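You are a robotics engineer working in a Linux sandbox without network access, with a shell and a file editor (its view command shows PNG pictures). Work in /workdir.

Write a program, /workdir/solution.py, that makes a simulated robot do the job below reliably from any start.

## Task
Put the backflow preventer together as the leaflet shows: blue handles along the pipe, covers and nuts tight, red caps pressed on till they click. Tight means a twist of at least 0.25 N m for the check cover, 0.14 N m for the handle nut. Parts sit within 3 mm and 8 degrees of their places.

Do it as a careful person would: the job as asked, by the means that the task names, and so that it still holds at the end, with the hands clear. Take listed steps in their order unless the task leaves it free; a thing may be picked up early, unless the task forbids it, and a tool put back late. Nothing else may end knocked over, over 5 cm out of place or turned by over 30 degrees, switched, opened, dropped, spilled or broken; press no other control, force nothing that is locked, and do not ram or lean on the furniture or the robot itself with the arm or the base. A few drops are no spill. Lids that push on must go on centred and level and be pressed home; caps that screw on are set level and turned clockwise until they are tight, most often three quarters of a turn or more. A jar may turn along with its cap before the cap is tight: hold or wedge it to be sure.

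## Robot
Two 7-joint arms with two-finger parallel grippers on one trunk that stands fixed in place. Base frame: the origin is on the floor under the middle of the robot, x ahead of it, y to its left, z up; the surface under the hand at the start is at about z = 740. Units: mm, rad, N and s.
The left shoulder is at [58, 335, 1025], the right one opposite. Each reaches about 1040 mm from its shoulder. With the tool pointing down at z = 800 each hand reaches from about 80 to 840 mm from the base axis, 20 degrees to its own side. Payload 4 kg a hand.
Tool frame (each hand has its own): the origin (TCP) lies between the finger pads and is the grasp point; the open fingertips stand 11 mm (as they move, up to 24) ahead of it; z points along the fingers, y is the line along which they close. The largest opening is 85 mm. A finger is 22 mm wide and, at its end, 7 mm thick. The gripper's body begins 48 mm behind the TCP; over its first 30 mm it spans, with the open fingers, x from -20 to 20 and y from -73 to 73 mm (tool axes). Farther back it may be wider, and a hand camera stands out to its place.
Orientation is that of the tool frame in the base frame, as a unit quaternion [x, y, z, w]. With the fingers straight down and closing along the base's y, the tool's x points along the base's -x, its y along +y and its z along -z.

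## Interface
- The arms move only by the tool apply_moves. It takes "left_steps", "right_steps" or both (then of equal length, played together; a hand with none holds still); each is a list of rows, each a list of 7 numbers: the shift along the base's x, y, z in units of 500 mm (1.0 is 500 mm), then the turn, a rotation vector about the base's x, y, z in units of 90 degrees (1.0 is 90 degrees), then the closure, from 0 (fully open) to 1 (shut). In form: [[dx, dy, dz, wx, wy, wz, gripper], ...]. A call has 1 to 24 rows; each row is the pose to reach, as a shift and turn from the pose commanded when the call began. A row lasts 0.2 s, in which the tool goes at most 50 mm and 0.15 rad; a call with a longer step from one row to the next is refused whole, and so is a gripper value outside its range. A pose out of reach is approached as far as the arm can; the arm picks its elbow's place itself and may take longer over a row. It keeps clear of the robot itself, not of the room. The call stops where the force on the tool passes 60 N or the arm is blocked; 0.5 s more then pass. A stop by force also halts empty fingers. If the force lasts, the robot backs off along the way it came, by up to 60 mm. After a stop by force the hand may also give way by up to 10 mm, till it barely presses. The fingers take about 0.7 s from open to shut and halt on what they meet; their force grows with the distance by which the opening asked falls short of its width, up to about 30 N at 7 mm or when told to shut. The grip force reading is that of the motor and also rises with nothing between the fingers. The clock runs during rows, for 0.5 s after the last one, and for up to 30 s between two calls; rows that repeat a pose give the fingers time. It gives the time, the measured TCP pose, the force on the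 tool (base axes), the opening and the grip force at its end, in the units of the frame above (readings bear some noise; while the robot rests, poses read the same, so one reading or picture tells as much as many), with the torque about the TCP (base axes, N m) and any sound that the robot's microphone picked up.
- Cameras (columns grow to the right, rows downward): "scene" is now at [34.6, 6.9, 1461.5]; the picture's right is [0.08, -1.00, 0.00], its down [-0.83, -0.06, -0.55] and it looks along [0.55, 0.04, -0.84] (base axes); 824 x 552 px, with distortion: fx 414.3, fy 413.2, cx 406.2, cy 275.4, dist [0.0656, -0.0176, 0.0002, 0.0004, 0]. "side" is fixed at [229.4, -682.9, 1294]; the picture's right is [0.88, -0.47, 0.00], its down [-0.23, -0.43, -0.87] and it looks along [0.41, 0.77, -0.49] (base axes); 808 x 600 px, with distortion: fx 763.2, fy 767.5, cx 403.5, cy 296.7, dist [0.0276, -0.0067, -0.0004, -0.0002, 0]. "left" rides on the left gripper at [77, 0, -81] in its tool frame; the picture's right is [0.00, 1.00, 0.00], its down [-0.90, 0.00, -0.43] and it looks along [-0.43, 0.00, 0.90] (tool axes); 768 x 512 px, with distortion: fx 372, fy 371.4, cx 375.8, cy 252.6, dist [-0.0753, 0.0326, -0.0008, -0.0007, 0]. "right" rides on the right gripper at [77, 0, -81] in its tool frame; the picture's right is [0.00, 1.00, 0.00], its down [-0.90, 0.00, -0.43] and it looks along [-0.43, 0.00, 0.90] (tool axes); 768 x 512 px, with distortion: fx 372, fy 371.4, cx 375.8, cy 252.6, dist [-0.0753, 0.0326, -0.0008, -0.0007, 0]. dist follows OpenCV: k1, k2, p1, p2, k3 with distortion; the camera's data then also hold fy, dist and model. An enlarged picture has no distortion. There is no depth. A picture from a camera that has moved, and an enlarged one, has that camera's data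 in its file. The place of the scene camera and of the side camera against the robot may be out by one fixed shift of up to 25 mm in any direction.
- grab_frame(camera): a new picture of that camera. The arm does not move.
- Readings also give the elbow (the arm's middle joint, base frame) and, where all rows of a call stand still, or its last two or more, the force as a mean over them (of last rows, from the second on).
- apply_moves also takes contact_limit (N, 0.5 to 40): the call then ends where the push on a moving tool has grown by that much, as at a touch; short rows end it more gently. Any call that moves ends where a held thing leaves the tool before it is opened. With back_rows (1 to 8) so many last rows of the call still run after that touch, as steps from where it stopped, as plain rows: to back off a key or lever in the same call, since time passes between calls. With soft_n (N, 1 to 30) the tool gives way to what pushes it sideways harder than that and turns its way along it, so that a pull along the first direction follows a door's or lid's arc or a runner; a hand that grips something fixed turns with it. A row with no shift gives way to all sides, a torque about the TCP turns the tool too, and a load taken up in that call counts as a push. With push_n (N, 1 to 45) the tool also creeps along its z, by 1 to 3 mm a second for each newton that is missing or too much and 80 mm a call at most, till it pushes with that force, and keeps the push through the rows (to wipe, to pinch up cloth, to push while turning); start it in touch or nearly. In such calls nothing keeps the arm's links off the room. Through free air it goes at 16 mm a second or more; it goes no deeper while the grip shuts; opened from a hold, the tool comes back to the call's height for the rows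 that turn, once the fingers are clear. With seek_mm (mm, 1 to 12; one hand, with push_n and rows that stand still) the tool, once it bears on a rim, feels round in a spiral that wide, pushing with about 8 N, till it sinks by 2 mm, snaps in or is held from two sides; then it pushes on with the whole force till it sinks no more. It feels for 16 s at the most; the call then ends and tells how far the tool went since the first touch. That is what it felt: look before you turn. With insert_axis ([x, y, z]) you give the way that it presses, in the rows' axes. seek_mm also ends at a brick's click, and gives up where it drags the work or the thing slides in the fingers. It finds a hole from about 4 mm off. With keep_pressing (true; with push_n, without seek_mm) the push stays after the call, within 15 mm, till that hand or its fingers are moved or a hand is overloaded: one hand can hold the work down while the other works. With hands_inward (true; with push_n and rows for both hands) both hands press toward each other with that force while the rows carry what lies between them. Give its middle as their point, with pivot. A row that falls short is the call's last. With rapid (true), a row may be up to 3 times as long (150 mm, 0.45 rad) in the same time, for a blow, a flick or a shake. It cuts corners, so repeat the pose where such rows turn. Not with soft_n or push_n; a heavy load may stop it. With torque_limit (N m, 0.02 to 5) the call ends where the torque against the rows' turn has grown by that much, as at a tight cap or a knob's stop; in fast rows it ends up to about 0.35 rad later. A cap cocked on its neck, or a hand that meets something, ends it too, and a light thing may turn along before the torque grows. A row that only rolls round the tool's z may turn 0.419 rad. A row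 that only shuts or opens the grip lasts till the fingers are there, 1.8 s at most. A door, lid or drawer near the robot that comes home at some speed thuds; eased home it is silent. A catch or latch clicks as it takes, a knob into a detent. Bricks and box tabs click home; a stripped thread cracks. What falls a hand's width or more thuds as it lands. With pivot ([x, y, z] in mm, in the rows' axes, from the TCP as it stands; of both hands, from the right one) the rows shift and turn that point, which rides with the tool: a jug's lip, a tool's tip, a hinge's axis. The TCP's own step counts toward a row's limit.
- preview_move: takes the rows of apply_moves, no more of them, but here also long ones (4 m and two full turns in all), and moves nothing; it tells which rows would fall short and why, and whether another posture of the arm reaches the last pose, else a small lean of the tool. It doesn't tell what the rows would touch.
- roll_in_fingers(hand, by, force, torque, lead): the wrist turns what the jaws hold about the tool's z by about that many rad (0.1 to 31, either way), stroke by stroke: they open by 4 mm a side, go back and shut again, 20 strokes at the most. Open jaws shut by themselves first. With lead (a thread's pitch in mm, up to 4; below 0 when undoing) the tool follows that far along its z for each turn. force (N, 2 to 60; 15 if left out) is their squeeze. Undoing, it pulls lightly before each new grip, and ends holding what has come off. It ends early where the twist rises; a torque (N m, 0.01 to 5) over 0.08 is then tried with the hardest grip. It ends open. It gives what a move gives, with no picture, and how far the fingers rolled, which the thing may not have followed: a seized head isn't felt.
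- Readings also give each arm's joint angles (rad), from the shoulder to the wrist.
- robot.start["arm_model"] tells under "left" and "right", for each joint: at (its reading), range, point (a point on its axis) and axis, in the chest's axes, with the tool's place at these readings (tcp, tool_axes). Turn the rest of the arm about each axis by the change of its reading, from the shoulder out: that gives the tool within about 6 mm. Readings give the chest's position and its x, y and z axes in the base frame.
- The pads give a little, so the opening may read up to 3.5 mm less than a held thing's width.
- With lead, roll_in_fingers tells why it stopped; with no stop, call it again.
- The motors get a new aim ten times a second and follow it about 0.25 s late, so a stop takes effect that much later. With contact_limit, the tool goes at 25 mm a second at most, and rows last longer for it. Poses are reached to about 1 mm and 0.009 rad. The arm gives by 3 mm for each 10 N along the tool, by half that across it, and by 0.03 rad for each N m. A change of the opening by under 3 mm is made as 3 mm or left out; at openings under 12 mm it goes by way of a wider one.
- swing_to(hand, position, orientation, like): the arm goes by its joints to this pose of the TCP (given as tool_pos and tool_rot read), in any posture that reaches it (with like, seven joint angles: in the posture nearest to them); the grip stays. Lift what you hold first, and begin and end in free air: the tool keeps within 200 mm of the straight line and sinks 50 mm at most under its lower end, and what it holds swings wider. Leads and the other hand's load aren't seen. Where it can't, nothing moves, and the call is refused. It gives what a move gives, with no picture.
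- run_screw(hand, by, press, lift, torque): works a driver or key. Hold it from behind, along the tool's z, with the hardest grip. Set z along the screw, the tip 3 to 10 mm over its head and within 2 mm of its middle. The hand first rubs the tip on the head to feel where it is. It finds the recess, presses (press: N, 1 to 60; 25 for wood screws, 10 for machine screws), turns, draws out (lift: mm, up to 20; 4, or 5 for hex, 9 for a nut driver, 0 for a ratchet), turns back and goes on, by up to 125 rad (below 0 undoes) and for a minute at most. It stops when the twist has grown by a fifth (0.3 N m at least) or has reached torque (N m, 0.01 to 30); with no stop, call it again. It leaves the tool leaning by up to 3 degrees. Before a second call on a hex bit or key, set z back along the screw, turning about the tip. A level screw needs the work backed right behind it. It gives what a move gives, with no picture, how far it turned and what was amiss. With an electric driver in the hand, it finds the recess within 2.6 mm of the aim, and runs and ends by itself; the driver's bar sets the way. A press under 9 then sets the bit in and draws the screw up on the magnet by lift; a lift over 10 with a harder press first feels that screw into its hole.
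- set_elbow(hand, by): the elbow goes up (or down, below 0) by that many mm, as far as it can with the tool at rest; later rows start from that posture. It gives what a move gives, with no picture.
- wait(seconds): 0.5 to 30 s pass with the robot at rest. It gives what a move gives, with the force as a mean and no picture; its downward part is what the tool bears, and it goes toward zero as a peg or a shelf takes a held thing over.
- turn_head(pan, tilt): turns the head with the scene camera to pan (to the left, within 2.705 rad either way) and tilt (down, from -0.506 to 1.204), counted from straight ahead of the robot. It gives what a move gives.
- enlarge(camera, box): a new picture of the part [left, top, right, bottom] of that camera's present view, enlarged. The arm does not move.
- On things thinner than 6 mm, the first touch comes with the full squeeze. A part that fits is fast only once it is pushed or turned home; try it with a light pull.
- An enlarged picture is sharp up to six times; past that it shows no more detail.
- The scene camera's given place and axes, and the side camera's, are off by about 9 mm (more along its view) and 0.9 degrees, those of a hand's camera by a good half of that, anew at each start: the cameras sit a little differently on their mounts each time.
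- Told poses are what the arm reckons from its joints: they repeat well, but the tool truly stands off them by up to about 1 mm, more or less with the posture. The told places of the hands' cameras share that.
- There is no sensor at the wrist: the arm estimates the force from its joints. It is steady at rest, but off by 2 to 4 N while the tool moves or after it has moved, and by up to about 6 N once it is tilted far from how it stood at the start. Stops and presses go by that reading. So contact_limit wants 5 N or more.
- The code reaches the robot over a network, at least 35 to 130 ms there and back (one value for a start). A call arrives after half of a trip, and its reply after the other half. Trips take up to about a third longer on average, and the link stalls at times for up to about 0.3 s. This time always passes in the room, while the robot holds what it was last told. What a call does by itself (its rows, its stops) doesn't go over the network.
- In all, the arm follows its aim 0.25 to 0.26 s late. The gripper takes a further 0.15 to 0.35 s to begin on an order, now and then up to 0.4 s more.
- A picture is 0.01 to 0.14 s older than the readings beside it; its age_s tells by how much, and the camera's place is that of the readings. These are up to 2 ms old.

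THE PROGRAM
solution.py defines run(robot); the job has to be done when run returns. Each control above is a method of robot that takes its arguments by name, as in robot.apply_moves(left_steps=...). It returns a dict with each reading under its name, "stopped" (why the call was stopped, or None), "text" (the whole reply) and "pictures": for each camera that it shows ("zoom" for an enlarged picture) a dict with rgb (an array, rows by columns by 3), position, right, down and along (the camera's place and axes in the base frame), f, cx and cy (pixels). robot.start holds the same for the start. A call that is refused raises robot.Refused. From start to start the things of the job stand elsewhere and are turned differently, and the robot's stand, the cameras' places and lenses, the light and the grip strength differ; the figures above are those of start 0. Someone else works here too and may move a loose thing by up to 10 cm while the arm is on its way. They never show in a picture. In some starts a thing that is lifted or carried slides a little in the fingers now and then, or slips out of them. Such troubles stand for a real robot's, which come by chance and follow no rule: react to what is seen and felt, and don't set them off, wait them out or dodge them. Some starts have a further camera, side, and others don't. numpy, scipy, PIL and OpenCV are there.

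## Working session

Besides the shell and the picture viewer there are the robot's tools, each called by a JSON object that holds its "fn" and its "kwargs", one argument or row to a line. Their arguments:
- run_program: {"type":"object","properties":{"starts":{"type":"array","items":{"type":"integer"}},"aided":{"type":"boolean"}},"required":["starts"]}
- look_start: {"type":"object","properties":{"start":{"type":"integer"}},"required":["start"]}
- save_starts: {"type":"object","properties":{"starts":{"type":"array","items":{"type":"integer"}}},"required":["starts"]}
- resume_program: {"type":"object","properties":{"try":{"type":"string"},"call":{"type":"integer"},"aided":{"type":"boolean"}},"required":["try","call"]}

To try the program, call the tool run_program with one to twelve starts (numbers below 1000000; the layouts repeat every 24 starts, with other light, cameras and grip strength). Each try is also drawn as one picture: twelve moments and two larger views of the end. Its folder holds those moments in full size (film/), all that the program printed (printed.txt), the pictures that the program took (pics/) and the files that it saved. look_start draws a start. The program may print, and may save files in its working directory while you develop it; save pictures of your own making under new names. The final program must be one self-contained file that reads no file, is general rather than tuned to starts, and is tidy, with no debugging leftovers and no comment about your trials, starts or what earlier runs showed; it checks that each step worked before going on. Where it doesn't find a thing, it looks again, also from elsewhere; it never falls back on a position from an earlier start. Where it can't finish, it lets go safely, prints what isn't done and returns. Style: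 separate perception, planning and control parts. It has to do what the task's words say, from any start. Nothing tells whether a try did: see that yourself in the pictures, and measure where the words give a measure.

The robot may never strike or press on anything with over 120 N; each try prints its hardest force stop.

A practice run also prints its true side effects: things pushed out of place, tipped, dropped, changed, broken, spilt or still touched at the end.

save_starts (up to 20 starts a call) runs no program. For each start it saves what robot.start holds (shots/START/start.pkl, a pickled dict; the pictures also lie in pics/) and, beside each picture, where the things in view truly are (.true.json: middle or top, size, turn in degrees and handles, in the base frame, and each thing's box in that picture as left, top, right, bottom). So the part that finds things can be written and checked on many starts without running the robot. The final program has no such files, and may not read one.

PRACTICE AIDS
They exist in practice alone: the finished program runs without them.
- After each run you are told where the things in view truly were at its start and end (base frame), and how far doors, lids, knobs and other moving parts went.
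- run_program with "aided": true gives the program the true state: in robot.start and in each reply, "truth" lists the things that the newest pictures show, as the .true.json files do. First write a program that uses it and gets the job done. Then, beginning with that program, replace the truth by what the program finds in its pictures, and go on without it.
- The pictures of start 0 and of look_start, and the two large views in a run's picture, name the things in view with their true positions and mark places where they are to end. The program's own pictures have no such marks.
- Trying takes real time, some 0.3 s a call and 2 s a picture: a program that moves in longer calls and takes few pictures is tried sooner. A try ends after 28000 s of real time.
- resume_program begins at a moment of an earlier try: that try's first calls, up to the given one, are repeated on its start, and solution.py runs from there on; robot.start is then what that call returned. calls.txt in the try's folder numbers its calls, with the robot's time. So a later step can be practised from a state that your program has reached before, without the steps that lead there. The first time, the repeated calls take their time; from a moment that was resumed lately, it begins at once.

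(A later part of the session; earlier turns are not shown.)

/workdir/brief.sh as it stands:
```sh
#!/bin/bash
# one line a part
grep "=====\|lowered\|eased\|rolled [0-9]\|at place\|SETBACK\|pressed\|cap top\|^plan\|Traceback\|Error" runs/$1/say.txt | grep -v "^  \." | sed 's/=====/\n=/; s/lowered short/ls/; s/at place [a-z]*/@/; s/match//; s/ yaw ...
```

{"fn": "run_program", "kwargs": {
  "starts": [220,203,206,208,209,214,211,210]
}}

```text
start 220: the program ran to its end; ended at 1805 s after 691 calls; force stops 0; side effects: none; picture: runs/044_start220/film.png
truly, at the start (base frame, mm): backflow preventer middle [635.0, 207.0, 785.0], turned 4.0 degrees; check seat middle [519.0, 423.0, 764.0], turned 44.0 degrees; check poppet middle [457.0, 382.0, 763.0], turned -54.0 degrees; check spring middle [498.0, 317.0, 747.0], turned -5.0 degrees; cover gasket middle [615.0, 380.0, 761.0], turned -90.0 degrees; tee handle middle [674.0, 603.0, 749.0], turned 1.0 degrees; check seat middle [545.0, -100.0, 765.0], turned -90.0 degrees; check poppet middle [530.0, -7.0, 750.0], turned 48.0 degrees; check spring middle [463.0, -142.0, 756.0], turned 121.0 degrees; cover gasket middle [615.0, -100.0, 761.0], turned -90.0 degrees; tee handle middle [682.0, -128.0, 755.0], turned 129.0 degrees; check cover middle [625.0, 483.0, 768.0], turned -160.0 degrees; handle nut middle [680.0, 530.0, 760.0], turned -90.0 degrees; test cock cap middle [709.0, 444.0, 757.0], turned -109.0 degrees; check cover middle [598.0, -210.0, 769.0], turned 29.0 degrees; handle nut middle [680.0, -249.0, 761.0], turned -90.0 degrees
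truly, at the end (base frame, mm): backflow preventer middle [587.0, 154.0, 785.0], turned 6.0 degrees; check seat middle [629.0, 158.0, 817.0], turned 6.0 degrees; check poppet middle [546.0, 149.0, 825.0], turned -80.0 degrees; check spring middle [629.0, 158.0, 830.0], turned -54.0 degrees; cover gasket middle [629.0, 158.0, 825.0], turned -126.0 degrees; tee handle middle [714.0, 167.0, 813.0], turned -170.0 degrees; check seat middle [546.0, 149.0, 817.0], turned -69.0 degrees; check poppet middle [629.0, 158.0, 825.0], turned 106.0 degrees; check spring middle [547.0, 149.0, 830.0], turned 143.0 degrees; cover gasket middle [545.0, 149.0, 825.0], turned -54.0 degrees; tee handle middle [460.0, 140.0, 813.0], turned -168.0 degrees; check cover middle [629.0, 158.0, 834.0], turned -173.0 degrees; handle nut middle [714.0, 167.0, 822.0], turned -106.0 degrees; test cock cap middle [677.0, 123.0, 804.0], turned -136.0 degrees; check cover middle [545.0, 149.0, 834.0], turned 73.0 degrees; handle nut middle [460.0, 140.0, 822.0], turned -46.0 degrees
Setback at the poppets: the poppet has moved
Setback at the poppets: the poppet is not where it was seen
The backflow preventer is put together.

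start 203: the program ran to its end; ended at 1794 s after 686 calls; force stops 0; side effects: none; picture: runs/044_start203/film.png
truly, at the start (base frame, mm): backflow preventer middle [609.0, -42.0, 785.0], turned 28.0 degrees; check seat middle [479.0, 212.0, 755.0], turned 25.0 degrees; check poppet middle [585.0, 270.0, 772.0], turned 52.0 degrees; check spring middle [584.0, 169.0, 747.0], turned -1.0 degrees; cover gasket middle [663.0, 233.0, 761.0], turned -91.0 degrees; tee handle middle [635.0, 405.0, 754.0], turned 54.0 degrees; check seat middle [593.0, -215.0, 765.0], turned -148.0 degrees; check poppet middle [574.0, -351.0, 772.0], turned 151.0 degrees; check spring middle [541.0, -412.0, 756.0], turned 133.0 degrees; cover gasket middle [665.0, -250.0, 761.0], turned -90.0 degrees; tee handle middle [807.0, -333.0, 755.0], turned -71.0 degrees; check cover middle [664.0, 308.0, 768.0], turned -91.0 degrees; handle nut middle [730.0, 382.0, 760.0], turned -91.0 degrees; test cock cap middle [746.0, 265.0, 757.0], turned 139.0 degrees; check cover middle [665.0, -325.0, 769.0], turned -90.0 degrees; handle nut middle [730.0, -400.0, 761.0], turned -90.0 degrees
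truly, at the end (base frame, mm): backflow preventer middle [549.0, -17.0, 785.0], turned 28.0 degrees; check seat middle [512.0, -38.0, 817.0], turned 6.0 degrees; check poppet middle [586.0, 3.0, 825.0], turned 22.0 degrees; check spring middle [587.0, 3.0, 830.0], turned -69.0 degrees; cover gasket middle [512.0, -37.0, 825.0], turned -99.0 degrees; tee handle middle [662.0, 43.0, 813.0], turned 28.0 degrees; check seat middle [586.0, 2.0, 817.0], turned -137.0 degrees; check poppet middle [512.0, -37.0, 825.0], turned 174.0 degrees; check spring middle [513.0, -37.0, 830.0], turned 172.0 degrees; cover gasket middle [586.0, 2.0, 825.0], turned -79.0 degrees; tee handle middle [436.0, -78.0, 813.0], turned -147.0 degrees; check cover middle [512.0, -37.0, 834.0], turned -129.0 degrees; handle nut middle [662.0, 43.0, 822.0], turned -130.0 degrees; test cock cap middle [492.0, -93.0, 804.0], turned 94.0 degrees; check cover middle [586.0, 2.0, 834.0], turned -70.0 degrees; handle nut middle [436.0, -78.0, 822.0], turned -70.0 degrees
Setback at the gaskets: the gasket is not in the hand
The backflow preventer is put together.

start 206: the program ran to its end; ended at 2355 s after 859 calls; force stops 0; side effects: none; picture: runs/044_start206/film.png
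truly, at the start (base frame, mm): backflow preventer middle [552.0, 17.0, 785.0], turned -9.0 degrees; check seat middle [542.0, 315.0, 764.0], turned -169.0 degrees; check poppet middle [440.0, 366.0, 750.0], turned 85.0 degrees; check spring middle [514.0, 226.0, 747.0], turned 12.0 degrees; cover gasket middle [609.0, 290.0, 761.0], turned -87.0 degrees; tee handle middle [600.0, 440.0, 754.0], turned -86.0 degrees; check seat middle [524.0, -151.0, 762.0], turned 80.0 degrees; check poppet middle [537.0, -300.0, 772.0], turned -173.0 degrees; check spring middle [405.0, -234.0, 756.0], turned 166.0 degrees; cover gasket middle [615.0, -200.0, 761.0], turned -90.0 degrees; tee handle middle [692.0, -185.0, 755.0], turned -50.0 degrees; check cover middle [605.0, 365.0, 768.0], turned -86.0 degrees; handle nut middle [665.0, 444.0, 760.0], turned -86.0 degrees; test cock cap middle [709.0, 226.0, 748.0], turned -75.0 degrees; check cover middle [608.0, -296.0, 769.0], turned 75.0 degrees; handle nut middle [680.0, -350.0, 761.0], turned -90.0 degrees
truly, at the end (base frame, mm): backflow preventer middle [528.0, -10.0, 785.0], turned -7.0 degrees; check seat middle [569.0, -15.0, 817.0], turned 153.0 degrees; check poppet middle [570.0, -16.0, 825.0], turned -114.0 degrees; check spring middle [571.0, -17.0, 830.0], turned -57.0 degrees; cover gasket middle [486.0, -5.0, 825.0], turned -154.0 degrees; tee handle middle [401.0, 6.0, 813.0], turned 179.0 degrees; check seat middle [486.0, -5.0, 817.0], turned -166.0 degrees; check poppet middle [486.0, -6.0, 825.0], turned -133.0 degrees; check spring middle [486.0, -5.0, 830.0], turned -168.0 degrees; cover gasket middle [569.0, -15.0, 825.0], turned -84.0 degrees; tee handle middle [654.0, -27.0, 813.0], turned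 -8.0 degrees; check cover middle [569.0, -16.0, 834.0], turned -132.0 degrees; handle nut middle [655.0, -27.0, 822.0], turned -134.0 degrees; test cock cap middle [523.0, -50.0, 804.0], turned -33.0 degrees; check cover middle [486.0, -5.0, 834.0], turned 122.0 degrees; handle nut middle [401.0, 6.0, 822.0], turned -42.0 degrees
Setback at the poppets: the fingers did not close on the poppet as planned
Setback at the poppets: the fingers did not close on the poppet as planned
Setback at the poppets: the fingers did not close on the poppet as planned
Setback at the poppets: the fingers did not close on the poppet as planned
Setback at the poppets: the poppet is not where it was seen
Setback at the poppets: the fingers did not close on the poppet as planned
Setback at the nuts: a pose was out of reach
While clearing the right hand: a pose was out of reach
The backflow preventer is put together.

start 208: the program ran to its end; ended at 1948 s after 697 calls; force stops 0; side effects: none; picture: runs/044_start208/film.png
truly, at the start (base frame, mm): backflow preventer middle [670.0, -11.0, 785.0], turned 155.0 degrees; check seat middle [410.0, 224.0, 755.0], turned -106.0 degrees; check poppet middle [603.0, 140.0, 750.0], turned -18.0 degrees; check spring middle [587.0, 454.0, 747.0], turned 7.0 degrees; cover gasket middle [665.0, 230.0, 761.0], turned -90.0 degrees; tee handle middle [730.0, 235.0, 754.0], turned 107.0 degrees; check seat middle [603.0, -221.0, 765.0], turned -32.0 degrees; check poppet middle [595.0, -320.0, 776.0], turned -90.0 degrees; check spring middle [536.0, -407.0, 756.0], turned 176.0 degrees; cover gasket middle [665.0, -250.0, 761.0], turned -90.0 degrees; tee handle middle [791.0, -417.0, 755.0], turned 0.0 degrees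; check cover middle [665.0, 305.0, 768.0], turned -90.0 degrees; handle nut middle [730.0, 380.0, 760.0], turned -90.0 degrees; test cock cap middle [720.0, 442.0, 748.0], turned 32.0 degrees; check cover middle [665.0, -325.0, 769.0], turned -90.0 degrees; handle nut middle [730.0, -400.0, 761.0], turned -90.0 degrees
truly, at the end (base frame, mm): backflow preventer middle [579.0, -45.0, 785.0], turned 155.0 degrees; check seat middle [541.0, -27.0, 817.0], turned -127.0 degrees; check poppet middle [541.0, -26.0, 825.0], turned 52.0 degrees; check spring middle [541.0, -26.0, 830.0], turned 47.0 degrees; cover gasket middle [541.0, -26.0, 825.0], turned -123.0 degrees; tee handle middle [463.0, 10.0, 813.0], turned 155.0 degrees; check seat middle [617.0, -62.0, 817.0], turned -26.0 degrees; check poppet middle [618.0, -61.0, 825.0], turned -70.0 degrees; check spring middle [618.0, -62.0, 830.0], turned -157.0 degrees; cover gasket middle [617.0, -62.0, 825.0], turned -42.0 degrees; tee handle middle [695.0, -99.0, 813.0], turned -21.0 degrees; check cover middle [541.0, -27.0, 834.0], turned -135.0 degrees; handle nut middle [463.0, 10.0, 822.0], turned -136.0 degrees; test cock cap middle [518.0, 28.0, 804.0], turned -95.0 degrees; check cover middle [617.0, -62.0, 834.0], turned -75.0 degrees; handle nut middle [695.0, -99.0, 822.0], turned -79.0 degrees
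Setback at the caps: stopped in row 6 (right hand): the held thing left the tool; the commanded pose is now the measured one
Setback at the springs: stopped in row 15 (left hand): the arm was blocked (upper arm on something outside); the commanded pose is now the measured one
The backflow preventer is put together.

start 209: the program ran to its end; ended at 1817 s after 718 calls; force stops 0; side effects: none; picture: runs/044_start209/film.png
truly, at the start (base frame, mm): backflow preventer middle [627.0, 42.0, 785.0], turned 40.0 degrees; check seat middle [455.0, 364.0, 755.0], turned 169.0 degrees; check poppet middle [518.0, 444.0, 763.0], turned 10.0 degrees; check spring middle [575.0, 285.0, 765.0], turned 49.0 degrees; cover gasket middle [665.0, 280.0, 761.0], turned -90.0 degrees; tee handle middle [685.0, 425.0, 754.0], turned -94.0 degrees; check seat middle [572.0, -210.0, 765.0], turned 108.0 degrees; check poppet middle [595.0, -270.0, 776.0], turned -90.0 degrees; check spring middle [551.0, -139.0, 747.0], turned -174.0 degrees; cover gasket middle [665.0, -200.0, 761.0], turned -90.0 degrees; tee handle middle [794.0, -282.0, 755.0], turned 166.0 degrees; check cover middle [665.0, 355.0, 768.0], turned -90.0 degrees; handle nut middle [730.0, 430.0, 760.0], turned -90.0 degrees; test cock cap middle [768.0, 378.0, 757.0], turned -88.0 degrees; check cover middle [665.0, -275.0, 769.0], turned -90.0 degrees; handle nut middle [730.0, -350.0, 761.0], turned -90.0 degrees
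truly, at the end (base frame, mm): backflow preventer middle [585.0, 57.0, 785.0], turned 40.0 degrees; check seat middle [617.0, 83.0, 817.0], turned 150.0 degrees; check poppet middle [617.0, 82.0, 825.0], turned -24.0 degrees; check spring middle [618.0, 82.0, 830.0], turned 40.0 degrees; cover gasket middle [617.0, 83.0, 825.0], turned -94.0 degrees; tee handle middle [683.0, 138.0, 813.0], turned -140.0 degrees; check seat middle [552.0, 30.0, 817.0], turned 132.0 degrees; check poppet middle [552.0, 30.0, 825.0], turned -65.0 degrees; check spring middle [552.0, 32.0, 830.0], turned -6.0 degrees; cover gasket middle [552.0, 30.0, 825.0], turned -66.0 degrees; tee handle middle [486.0, -25.0, 813.0], turned -135.0 degrees; check cover middle [617.0, 83.0, 834.0], turned -117.0 degrees; handle nut middle [683.0, 138.0, 822.0], turned -118.0 degrees; test cock cap middle [676.0, 80.0, 804.0], turned -107.0 degrees; check cover middle [552.0, 30.0, 834.0], turned -58.0 degrees; handle nut middle [486.0, -25.0, 822.0], turned -58.0 degrees
Setback at the handles: stopped in row 10 (left hand): the held thing left the tool; the commanded pose is now the measured one
Setback at the nuts: the nut is not where it was seen
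The backflow preventer is put together.

start 214: the program ran to its end; ended at 2103 s after 813 calls; force stops 0; side effects: none; picture: runs/044_start214/film.png
truly, at the start (base frame, mm): backflow preventer middle [649.0, -11.0, 785.0], turned 33.0 degrees; check seat middle [541.0, 357.0, 762.0], turned -17.0 degrees; check poppet middle [498.0, 286.0, 763.0], turned 122.0 degrees; check spring middle [526.0, 428.0, 747.0], turned -92.0 degrees; cover gasket middle [665.0, 230.0, 761.0], turned -90.0 degrees; tee handle middle [711.0, 445.0, 751.0], turned -38.0 degrees; check seat middle [587.0, -252.0, 764.0], turned -132.0 degrees; check poppet middle [570.0, -177.0, 763.0], turned 10.0 degrees; check spring middle [483.0, -225.0, 756.0], turned -147.0 degrees; cover gasket middle [660.0, -238.0, 761.0], turned -91.0 degrees; tee handle middle [775.0, -345.0, 754.0], turned 125.0 degrees; check cover middle [665.0, 305.0, 768.0], turned -90.0 degrees; handle nut middle [730.0, 380.0, 760.0], turned -90.0 degrees; test cock cap middle [732.0, 347.0, 757.0], turned -116.0 degrees; check cover middle [659.0, -313.0, 768.0], turned -91.0 degrees; handle nut middle [722.0, -389.0, 760.0], turned -91.0 degrees
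truly, at the end (base frame, mm): backflow preventer middle [563.0, 0.0, 785.0], turned 32.0 degrees; check seat middle [527.0, -22.0, 817.0], turned -58.0 degrees; check poppet middle [527.0, -22.0, 825.0], turned 82.0 degrees; check spring middle [599.0, 24.0, 830.0], turned 39.0 degrees; cover gasket middle [527.0, -22.0, 825.0], turned -48.0 degrees; tee handle middle [671.0, 68.0, 813.0], turned 33.0 degrees; check seat middle [599.0, 23.0, 817.0], turned -115.0 degrees; check poppet middle [598.0, 23.0, 825.0], turned -29.0 degrees; check spring middle [528.0, -23.0, 830.0], turned -130.0 degrees; cover gasket middle [599.0, 22.0, 825.0], turned -43.0 degrees; tee handle middle [455.0, -68.0, 813.0], turned -148.0 degrees; check cover middle [527.0, -22.0, 834.0], turned -139.0 degrees; handle nut middle [671.0, 69.0, 822.0], turned -126.0 degrees; test cock cap middle [657.0, 12.0, 804.0], turned 141.0 degrees; check cover middle [598.0, 23.0, 834.0], turned -63.0 degrees; handle nut middle [455.0, -68.0, 822.0], turned -63.0 degrees
Setback at the springs: the spring is not where it was seen
Setback at the springs: the spring is not where it was seen
Setback at the springs: the spring is not where it was seen
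Setback at the gaskets: the gasket has swung round in the fingers
Setback at the gaskets: the gasket is not where it was seen
The backflow preventer is put together.

start 211: the program ran to its end; ended at 1804 s after 665 calls; force stops 0; side effects: none; picture: runs/044_start211/film.png
truly, at the start (base frame, mm): backflow preventer middle [591.0, 38.0, 785.0], turned -71.0 degrees; check seat middle [424.0, 235.0, 755.0], turned -10.0 degrees; check poppet middle [570.0, 429.0, 772.0], turned 8.0 degrees; check spring middle [487.0, 437.0, 756.0], turned -115.0 degrees; cover gasket middle [615.0, 280.0, 761.0], turned -90.0 degrees; tee handle middle [615.0, 430.0, 754.0], turned -90.0 degrees; check seat middle [545.0, -200.0, 765.0], turned -90.0 degrees; check poppet middle [545.0, -270.0, 776.0], turned -90.0 degrees; check spring middle [516.0, -379.0, 766.0], turned -53.0 degrees; cover gasket middle [615.0, -200.0, 761.0], turned -90.0 degrees; tee handle middle [753.0, -288.0, 755.0], turned -47.0 degrees; check cover middle [615.0, 355.0, 768.0], turned -90.0 degrees; handle nut middle [680.0, 430.0, 760.0], turned -90.0 degrees; test cock cap middle [673.0, 228.0, 749.0], turned -175.0 degrees; check cover middle [615.0, -275.0, 769.0], turned -90.0 degrees; handle nut middle [680.0, -350.0, 761.0], turned -90.0 degrees
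truly, at the end (base frame, mm): backflow preventer middle [591.0, 38.0, 785.0], turned -72.0 degrees; check seat middle [605.0, -2.0, 817.0], turned -23.0 degrees; check poppet middle [578.0, 77.0, 825.0], turned -30.0 degrees; check spring middle [579.0, 76.0, 830.0], turned -159.0 degrees; cover gasket middle [577.0, 78.0, 825.0], turned -101.0 degrees; tee handle middle [550.0, 159.0, 813.0], turned 114.0 degrees; check seat middle [577.0, 77.0, 817.0], turned -73.0 degrees; check poppet middle [605.0, -2.0, 825.0], turned -72.0 degrees; check spring middle [605.0, -3.0, 830.0], turned -7.0 degrees; cover gasket middle [604.0, -3.0, 825.0], turned -58.0 degrees; tee handle middle [632.0, -84.0, 813.0], turned 102.0 degrees; check cover middle [578.0, 78.0, 834.0], turned -123.0 degrees; handle nut middle [550.0, 159.0, 822.0], turned -122.0 degrees; test cock cap middle [526.0, 107.0, 804.0], turned -83.0 degrees; check cover middle [604.0, -2.0, 834.0], turned -62.0 degrees; handle nut middle [632.0, -84.0, 822.0], turned -81.0 degrees
Setback at the handles: stopped in row 9 (left hand): the held thing left the tool; the commanded pose is now the measured one
Setback at the nuts: the nut is not where it was seen
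The backflow preventer is put together.

start 210: the program ran to its end; ended at 1899 s after 744 calls; force stops 0; side effects: none; picture: runs/044_start210/film.png
truly, at the start (base frame, mm): backflow preventer middle [558.0, 93.0, 785.0], turned -168.0 degrees; check seat middle [493.0, 468.0, 761.0], turned -89.0 degrees; check poppet middle [460.0, 410.0, 763.0], turned -4.0 degrees; check spring middle [391.0, 295.0, 756.0], turned -50.0 degrees; cover gasket middle [616.0, 271.0, 761.0], turned -91.0 degrees; tee handle middle [742.0, 495.0, 745.0], turned 152.0 degrees; check seat middle [526.0, -204.0, 765.0], turned 82.0 degrees; check poppet middle [545.0, -270.0, 776.0], turned -90.0 degrees; check spring middle [487.0, -267.0, 756.0], turned -133.0 degrees; cover gasket middle [615.0, -200.0, 761.0], turned -90.0 degrees; tee handle middle [615.0, -350.0, 755.0], turned -90.0 degrees; check cover middle [619.0, 480.0, 767.0], turned 123.0 degrees; handle nut middle [682.0, 421.0, 760.0], turned -90.0 degrees; test cock cap middle [716.0, 300.0, 757.0], turned 33.0 degrees; check cover middle [615.0, -275.0, 769.0], turned -90.0 degrees; handle nut middle [680.0, -350.0, 761.0], turned -90.0 degrees
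truly, at the end (base frame, mm): backflow preventer middle [558.0, 93.0, 785.0], turned -168.0 degrees; check seat middle [599.0, 102.0, 817.0], turned 163.0 degrees; check poppet middle [600.0, 102.0, 825.0], turned -34.0 degrees; check spring middle [600.0, 103.0, 830.0], turned -55.0 degrees; cover gasket middle [599.0, 102.0, 825.0], turned -110.0 degrees; tee handle middle [683.0, 120.0, 813.0], turned -162.0 degrees; check seat middle [517.0, 84.0, 817.0], turned 110.0 degrees; check poppet middle [518.0, 84.0, 825.0], turned -63.0 degrees; check spring middle [517.0, 84.0, 830.0], turned -105.0 degrees; cover gasket middle [517.0, 84.0, 825.0], turned 15.0 degrees; tee handle middle [433.0, 66.0, 813.0], turned 18.0 degrees; check cover middle [599.0, 102.0, 834.0], turned 64.0 degrees; handle nut middle [683.0, 120.0, 822.0], turned -117.0 degrees; test cock cap middle [634.0, 150.0, 804.0], turned 15.0 degrees; check cover middle [517.0, 84.0, 834.0], turned -58.0 degrees; handle nut middle [433.0, 66.0, 822.0], turned -57.0 degrees
Setback at the gaskets: the gasket has swung round in the fingers
Setback at the gaskets: the gasket is not where it was seen
Setback at the gaskets: the gasket is not seen at its place
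The backflow preventer is put together.
```

```bash
cd /workdir && grep -n -B14 -A14 "upper arm" runs/044_start208/say.txt | cut -c1-240 | head -60
```

```text
348-lowered short 0.81 [0.24 0.08]
349-  .370 630.5  right_s=2 [616.5, -62.1, 856.0] F[-1.6, -0.6, 3.3] T-0.03 o23.2/0.0 e1273 q[-0.4, 0.4, 1.2, -0.3]
350-  .371 632.2  right_s=6 [617.0, -62.7, 885.2] F[-0.1, -1.0, 1.0] T-0.11 o23.2/0.0 e1284 q[-0.4, 0.4, 1.3, -0.3]
351-  .372 633.8  right_s=2 [617.0, -62.7, 885.1] F[-0.1, -1.1, 1.0] T-0.12 o60.4/0.1 e1284 q[-0.4, 0.4, 1.3, -0.3]
352-  at place spring [ 0.01 -0.43 -0.62] tilt 1.0 yaw -0 match 0.70 HOME
353-===== spring left (42, 0) [589. 444. 751.] 633.8 real 882
354-  .374 637.7  right_s=16 [400.4, -450.3, 1000.2] F[-0.7, -0.3, -0.2] T-0.13 o60.4/0.1 e1438 q[-0.4, 0.1, 1.1, 0.3]
355-  .375 640.0  left_st=9 [576.5, 443.5, 848.8] F[-1.3, 0.5, 1.7] T-0.04 o40.3/0.1 e1338 q[-0.3, 0.2, 1.0, 0.0]
356-  .377 645.2  left_st=23 [582.6, 449.7, 848.7] F[-1.5, -1.1, 1.8] T0.03 o40.3/0.1 e1354 q[0.2, -0.5, 0.8, -1.8]
357-inspect spring [587.2  454.19 748.39] moved [-1.74 10.21 -2.55] foot 740.3 tilt 88.6 match 0.72 out 0.28
358-  .379 651.1  left_st=23 [583.0, 441.0, 849.2] F[0.2, -0.6, 0.8] T-0.09 o40.3/0.1 e1354 q[-0.3, 0.4, 0.8, 0.2]
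359-  .380 655.1  left_st=17 [584.8, 436.4, 849.0] F[-0.6, -0.3, 2.1] T-0.03 o40.3/0.0 e1328 q[-0.7, 0.8, 0.9, 1.6]
360-inspect spring [587.45 454.25 747.96] moved [-1.49 10.27 -2.98] foot 740.1 tilt 90.4 match 0.73 out 0.31
361-plan (-60, 28, 2) w 15.5 cost 16.0 lean 30 -> (42, 0) cost 25.6 drop 2.8 lean 60
362:  .382 659.9  left_st=12 [589.2, 483.6, 806.8] F[-0.6, -0.6, 2.6] T0.06 o25.5/0.1 e1225 q[-0.8, 0.2, 1.1, 1.8] the left upper arm leant on something, up to 99 N hardest press of base, trunk or arm so far: 96 N stops so far: 1 stopped in
363-  .383 662.0  left_st=4 [588.8, 483.4, 959.1] F[0.9, 0.3, 1.8] T-0.2 o25.1/0.1 e1291 q[-0.8, 0.1, 1.4, 1.7] hardest press of base, trunk or arm so far: 96 N stops so far: 1
364-  .384 667.6 swing hand=left positio=[400.0, 470.0, 1000.0] like=[-0.36, 0.58, -0.91, 1.43, 0.46, 1.35, 0.0] orienta=[1.0, -0.0, 0.0, 0.0] [399.7, 470.2, 1000.1] F[-0.1, -0.7, 1.7] T-0.02 o25.5/0.1 e1435 q[-0.5, 0.1, 1.2, 0.3] hardest p
365:  .385 672.1  left_st=17 [585.7, 483.1, 817.5] F[-0.5, -0.3, 3.3] T0.06 o25.5/0.1 e1232 q[-0.8, 0.2, 1.1, 1.7] the left upper arm leant on something, up to 95 N hardest press of base, trunk or arm so far: 96 N stops so far: 2 stopped in
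366:SETBACK spring Unreachable stopped in row 15 (left hand): the arm was blocked (upper arm on something outside); the commanded pose is now the measured one
367-  .386 673.3  left_st=2 [585.7, 483.1, 817.5] F[-0.4, -0.4, 3.3] T0.06 o33.4/0.1 e1232 q[-0.8, 0.2, 1.1, 1.7] hardest press of base, trunk or arm so far: 96 N stops so far: 2
368-  .387 675.0  left_st=6 [583.5, 497.4, 844.3] F[0.3, -0.6, 2.4] T-0.12 o33.4/0.0 e1243 q[-0.8, 0.2, 1.2, 1.8] hardest press of base, trunk or arm so far: 96 N stops so far: 2
369-===== spring left (42, 0) [587. 454. 748.] 675.0 real 919
370-  .388 677.0  left_st=7 [585.0, 466.5, 845.6] F[-0.2, 1.2, 1.9] T-0.11 o40.3/0.1 e1317 q[-0.5, 0.4, 1.0, 1.3] hardest press of base, trunk or arm so far: 96 N stops so far: 2
371-  .390 682.3  left_st=23 [591.4, 461.9, 845.8] F[1.0, -0.1, 2.8] T-0.02 o40.3/0.1 e1297 q[0.0, -0.2, 1.2, -0.6] hardest press of base, trunk or arm so far: 96 N stops so far: 2
372-inspect spring [587.25 454.28 747.85] moved [-0.19  0.03 -0.11] foot 740.2 tilt 89.9 match 0.66 out 0.30
373-  .392 687.2  left_st=17 [579.0, 457.7, 846.3] F[-0.2, 0.6, 1.7] T-0.11 o40.3/0.0 e1355 q[0.4, -0.6, 0.8, -2.0] hardest press of base, trunk or arm so far: 96 N stops so far: 2
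374-inspect spring [587.28 454.17 747.99] moved [-0.16 -0.08  0.03] foot 740.3 tilt 89.7 match 0.63 out 0.30
375-plan (70, 22, 2) w 15.5 cost 14.5 lean 20 -> (42, 0) cost 41.2 drop 9.3 lean 70
376-  .394 693.8  left_st=23 [586.4, 442.4, 821.1] F[-0.8, -0.5, 0.6] T-0.08 o25.5/0.0 e1337 q[-0.0, 0.3, 0.8, -0.2] hardest press of base, trunk or arm so far: 96 N stops so far: 2
377-  .395 697.7  left_st=17 [590.0, 433.3, 788.2] F[-0.2, 0.1, 1.4] T-0.17 o25.5/0.1 e1291 q[-0.3, 0.7, 1.0, 1.0] hardest press of base, trunk or arm so far: 96 N stops so far: 2
378-last look match 0.90 all 0.66 [-0.02 -0.08 -0.34]
379-  .397 699.6  left_st=3 [590.2, 434.5, 787.6] F[0.3, -0.4, 1.2] T0.15 o25.5/0.1 e1289 q[-0.3, 0.7, 1.0, 1.0] hardest press of base, trunk or arm so far: 96 N stops so far: 2
380-  .398 701.7  contact=6.0 left_st=8 [588.9, 441.3, 768.4] F[-0.1, -1.0, 0.5] T-0.17 o25.5/0.0 e1281 q[-0.3, 0.7, 1.0, 0.9] hardest press of base, trunk or arm so far: 96 N stops so far: 2
```

```bash
cd /workdir && ./brief.sh 044_start206 330 | grep -v "^cap\|^seat\|^cover\|^gasket"; grep -n -B12 -A16 "SETBACK nut" runs/044_start206/say.txt | cut -c1-240 | head -50
```

```text
poppet left (42, 0) [441. 366. 750.] 438.0 real 585 plan (90, 39, 2) w 9 cost 58.3 lean 21 -> (42, 0) cost 54.7 drop 3.3 lean 90 SETBACK poppet Setback the fingers did not close on the poppet as planned 
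poppet left (42, 0) [441. 366. 751.] 471.8 real 616 plan (90, 39, 2) w 9 cost 65.5 lean 21 -> (42, 0) cost 54.7 drop 3.3 lean 90 SETBACK poppet Setback the fingers did not close on the poppet as planned 
poppet left (42, 0) [441. 374. 751.] 497.9 real 642 plan (90, 39, 2) w 9 cost 81.5 lean 21 -> (42, 0) cost 54.7 drop 3.3 lean 90 SETBACK poppet Setback the fingers did not close on the poppet as planned 
poppet left (42, 0) [443. 372. 751.] 524.2 real 669 plan (90, 39, 2) w 9 cost 99.5 lean 21 -> (42, 0) cost 54.7 drop 3.3 lean 90 SETBACK poppet Setback the fingers did not close on the poppet as planned 
poppet left (42, 0) [442. 377. 751.] 559.9 real 705 SETBACK poppet Missing the poppet is not where it was seen 
poppet left (42, 0) [444. 378. 750.] 610.0 real 782 plan (90, 39, 2) w 9 cost 87.6 lean 21 -> (42, 0) cost 54.7 drop 3.3 lean 90 SETBACK poppet Setback the fingers did not close on the poppet as planned 
poppet left (42, 0) [444. 379. 751.] 655.2 real 829 plan (-100, 8, 7) w 28.8 cost 2.2 lean 4 -> [380. 240. 754.4] cost 2.6 drop 0.0 lean 10 
poppet left (42, 0) [380. 263. 754.] 691.6 real 872 plan (90, 39, 2) w 9 cost 7.6 lean 15 -> (42, 0) cost 54.7 drop 3.3 lean 90 ls -0.21 [-0.21 -0.62]  @ [-0.04 -0.1 -0.03] tilt 0.7 0.70 HOME 
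poppet right (-42, 0) [ 537. -300. 773.] 752.2 real 954  ls 0.15 [-0. 0.21]  @ [0.29 0.05 1.91] tilt 1.0 0.59 HOME 
spring right (-42, 0) [ 405. -233. 758.] 795.5 real 1011  ls 0.23 [0.35 0.88]  @ [0.37 0.66 0.99] tilt 0.3 0.54 HOME 
spring left (42, 0) [517. 226. 749.] 834.5 real 1061 plan (70, 28, 2) w 15.5 cost 14.1 lean 21 -> (42, 0) cost 34.0 drop 3.3 lean 70 ls -0.45 [ 0.06 -0.51]  @ [-0.27 -0.17 0.11] tilt 0.5 0.60 HOME 
handle left (-128, 0) [600. 439. 751.] 1324.0 real 2057  ls 0.31 [ 0.37 -0.41]  @ [ 0.69 -0.37 1.2 ] tilt 0.6 0.74 HOME 
handle right (128, 0) [ 692. -185. 755.] 1371.2 real 2128  ls 1.84 [ 0.36 -0.11]  @ [ 0.75 -0.31 2.34] tilt 1.1 0.73 HOME 
nut right (-128, 0) [ 680. -350. 766.] 1413.3 real 2194  ls 0.56 [0.14 0.26] r 7.5 h 84.8 tips 86.61 r 7.5 h 83.3 tips 81.81 r 7.5 h 81.8 tips 80.51 r 7.5 h 80.3 tips 79.41 r 7.5 h 78.8 tips 79.01 r 3.9 h 78.1 tips 82.11 r 0.0 h 77.7 tips 82.21 r 0.0 h 77.3 tips 82.21 r 0.0 h 76.9 tips 82.31 r 0.0 h 76.5 tips 82.51 r 0.0 h 76.1 
nut left (128, 0) [666. 442. 762.] 2055.7 real 3630  ls 0.36 [ 0.18 -0.24] r 7.5 h 84.8 tips 86.67 r 7.5 h 83.3 tips 81.07 r 7.5 h 81.8 tips 80.27 r 7.5 h 80.3 tips 79.57 r 7.5 h 78.8 tips 79.97 r 4.3 h 78.0 tips 81.47  @ [ 0.26 -0.13 1.11] tilt 1.1 0.83 HOME 

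749-  .713 1796.1  right_s=3 [402.3, 14.7, 846.8] F[-2.3, -0.5, -0.9] T-0.03 o21.2/0.1 e1068 q[1.9, -1.4, 1.9, -3.1]
750-  .714 1823.3 roll_ hand=right by=7.5 force=25 torque=0.18 lead=1.25 [402.2, 14.7, 847.0] F[-2.0, -0.8, -1.0] T-0.06 o12.8/26.6 e1069 q[1.9, -1.4, 1.9, -3.1] fingers rolled: 0.035 strokes: 5 stopped: the arm has no room for the strokes
751-rolled 0.0 height 76.5 tips 82.51
752-  .715 1825.0  right_s=3 [402.2, 14.7, 846.9] F[-2.1, -0.6, -1.0] T-0.03 o21.2/0.0 e1069 q[1.9, -1.4, 1.9, -3.1]
753-  .716 1826.1  right_s=3 [402.2, 14.7, 847.0] F[-2.0, -0.4, -1.1] T-0.04 o21.2/0.0 e1069 q[1.9, -1.4, 1.9, -3.1]
754-  .717 1855.3 roll_ hand=right by=7.5 force=25 torque=0.18 lead=1.25 [402.0, 14.7, 847.5] F[-1.2, -1.6, -1.3] T-0.06 o12.8/27.0 e1069 q[1.9, -1.4, 1.9, -3.1] fingers rolled: 0.035 strokes: 5 stopped: the arm has no room for the strokes
755-rolled 0.0 height 76.1 tips 83.01
756-  .718 1856.5  right_s=3 [402.0, 14.6, 847.4] F[-1.1, -2.6, -2.4] T-0.04 o21.6/0.0 e1069 q[1.9, -1.4, 1.9, -3.1]
757-  .719 1857.7  right_s=3 [402.0, 14.7, 847.5] F[-1.1, -2.5, -2.4] T-0.01 o21.6/0.1 e1069 q[1.9, -1.4, 1.9, -3.1]
758-  .720 1885.4 roll_ hand=right by=7.5 force=25 torque=0.18 lead=1.25 [402.3, 15.0, 849.8] F[1.1, -0.7, -1.5] T0.04 o7.6/26.8 e1071 q[1.9, -1.4, 1.9, -3.1] fingers rolled: 0.035 strokes: 5 stopped: the arm has no room for the strokes
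759-rolled 0.0 height 75.7 tips 85.31
760-  .721 1886.7  right_s=3 [402.3, 14.9, 849.8] F[0.8, -0.8, -1.7] T0.06 o21.2/0.0 e1071 q[1.9, -1.4, 1.9, -3.1] right hand out of reach, approached as far as the arm can: row 1 (row 1: joint 7 at its end (1 is at the shoulder); short by 
761:SETBACK nut Unreachable a pose was out of reach
762-  .722 1887.9  right_s=2 [402.3, 14.9, 849.8] F[1.0, -0.9, -1.7] T0.02 o29.2/0.1 e1071 q[1.9, -1.4, 1.9, -3.1]
763-  .723 1888.6  right_s=6 [402.3, 14.9, 849.8] F[0.9, -0.8, -1.5] T0.03 o29.2/0.1 e1071 q[1.9, -1.4, 1.9, -3.1] right hand out of reach, approached as far as the arm can: row 1 (row 1: joint 7 at its end (1 is at the shoulder); short by 
764-  .724 1889.4  right_s=3 [402.3, 14.9, 849.8] F[1.0, -0.9, -1.7] T0.03 o29.2/0.0 e1071 q[1.9, -1.4, 1.9, -3.1] right hand out of reach, approached as far as the arm can: row 1 (row 1: joint 7 at its end (1 is at the shoulder); short by 
765-  .725 1900.0 swing hand=right positio=[400.0, -450.0, 1000.0] like=[0.19, 0.35, -0.46, 1.4, 0.15, 1.44, 0.0] orienta=[1.0, -0.0, 0.0, 0.0] [400.4, -450.4, 1000.3] F[0.0, 0.1, -0.4] T0.09 o29.2/0.1 e1438 q[0.1, -0.0, 1.2, 0.4]
766-  .726 1902.6  left_st=10 [420.1, 229.7, 1009.9] F[1.3, -0.1, -0.9] T-0.22 o0.0/21.6 e1442 q[0.1, 0.0, 1.1, -0.3]
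767-  .728 1904.6  left_st=7 [560.5, 230.2, 1009.8] F[0.5, 0.8, -0.6] T-0.16 o0.0/21.7 e1428 q[0.1, 0.0, 0.8, -0.2]
768-  .730 1906.7  left_st=7 [719.6, 229.8, 1010.1] F[-1.1, 2.2, 0.0] T-0.09 o0.0/22.1 e1380 q[0.1, 0.0, 0.8, -0.2]
769-  .732 1909.3  left_st=10 [720.0, 500.1, 1010.7] F[-0.5, 0.0, -0.2] T-0.26 o0.0/22.0 e1370 q[0.0, -0.2, 0.8, 0.4]
770-  .734 1911.4  left_st=7 [560.2, 499.9, 1009.7] F[0.3, -0.8, -0.1] T0.0 o0.0/21.7 e1422 q[0.0, -0.2, 0.9, 0.5]
771-  .736 1913.4  left_st=7 [419.9, 499.9, 1009.6] F[-0.3, -1.0, 0.0] T-0.18 o0.0/21.7 e1436 q[0.1, -0.1, 1.1, 0.5]
772-  .738 1914.9  left_st=4 [400.3, 470.2, 999.8] F[-0.1, 0.3, -0.2] T0.04 o0.0/21.9 e1437 q[0.0, -0.0, 1.1, 0.4]
773-  .739 1918.5  right_s=15 [419.3, -29.3, 1009.6] F[1.0, -0.7, -0.2] T0.15 o0.0/19.7 e1417 q[-0.2, 0.2, 1.2, -0.8]
774-  .741 1920.5  right_s=7 [559.9, -30.1, 1009.7] F[1.1, -1.6, 0.7] T0.1 o0.0/19.6 e1397 q[-0.2, 0.3, 1.0, -0.8]
775-  .743 1922.6  right_s=7 [720.0, -29.7, 1009.9] F[-0.5, -0.8, -0.3] T0.2 o0.0/19.7 e1333 q[-0.1, 0.4, 1.0, -0.7]
776-  .745 1925.5  right_s=11 [719.4, -309.8, 1009.8] F[0.5, 0.3, 0.8] T-0.08 o0.0/19.7 e1382 q[-0.3, 0.3, 0.8, -0.2]
777-  .747 1927.5  right_s=7 [559.6, -310.2, 1009.8] F[0.6, 0.0, 0.5] T0.01 o0.0/19.0 e1430 q[-0.3, 0.2, 0.8, -0.2]
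```

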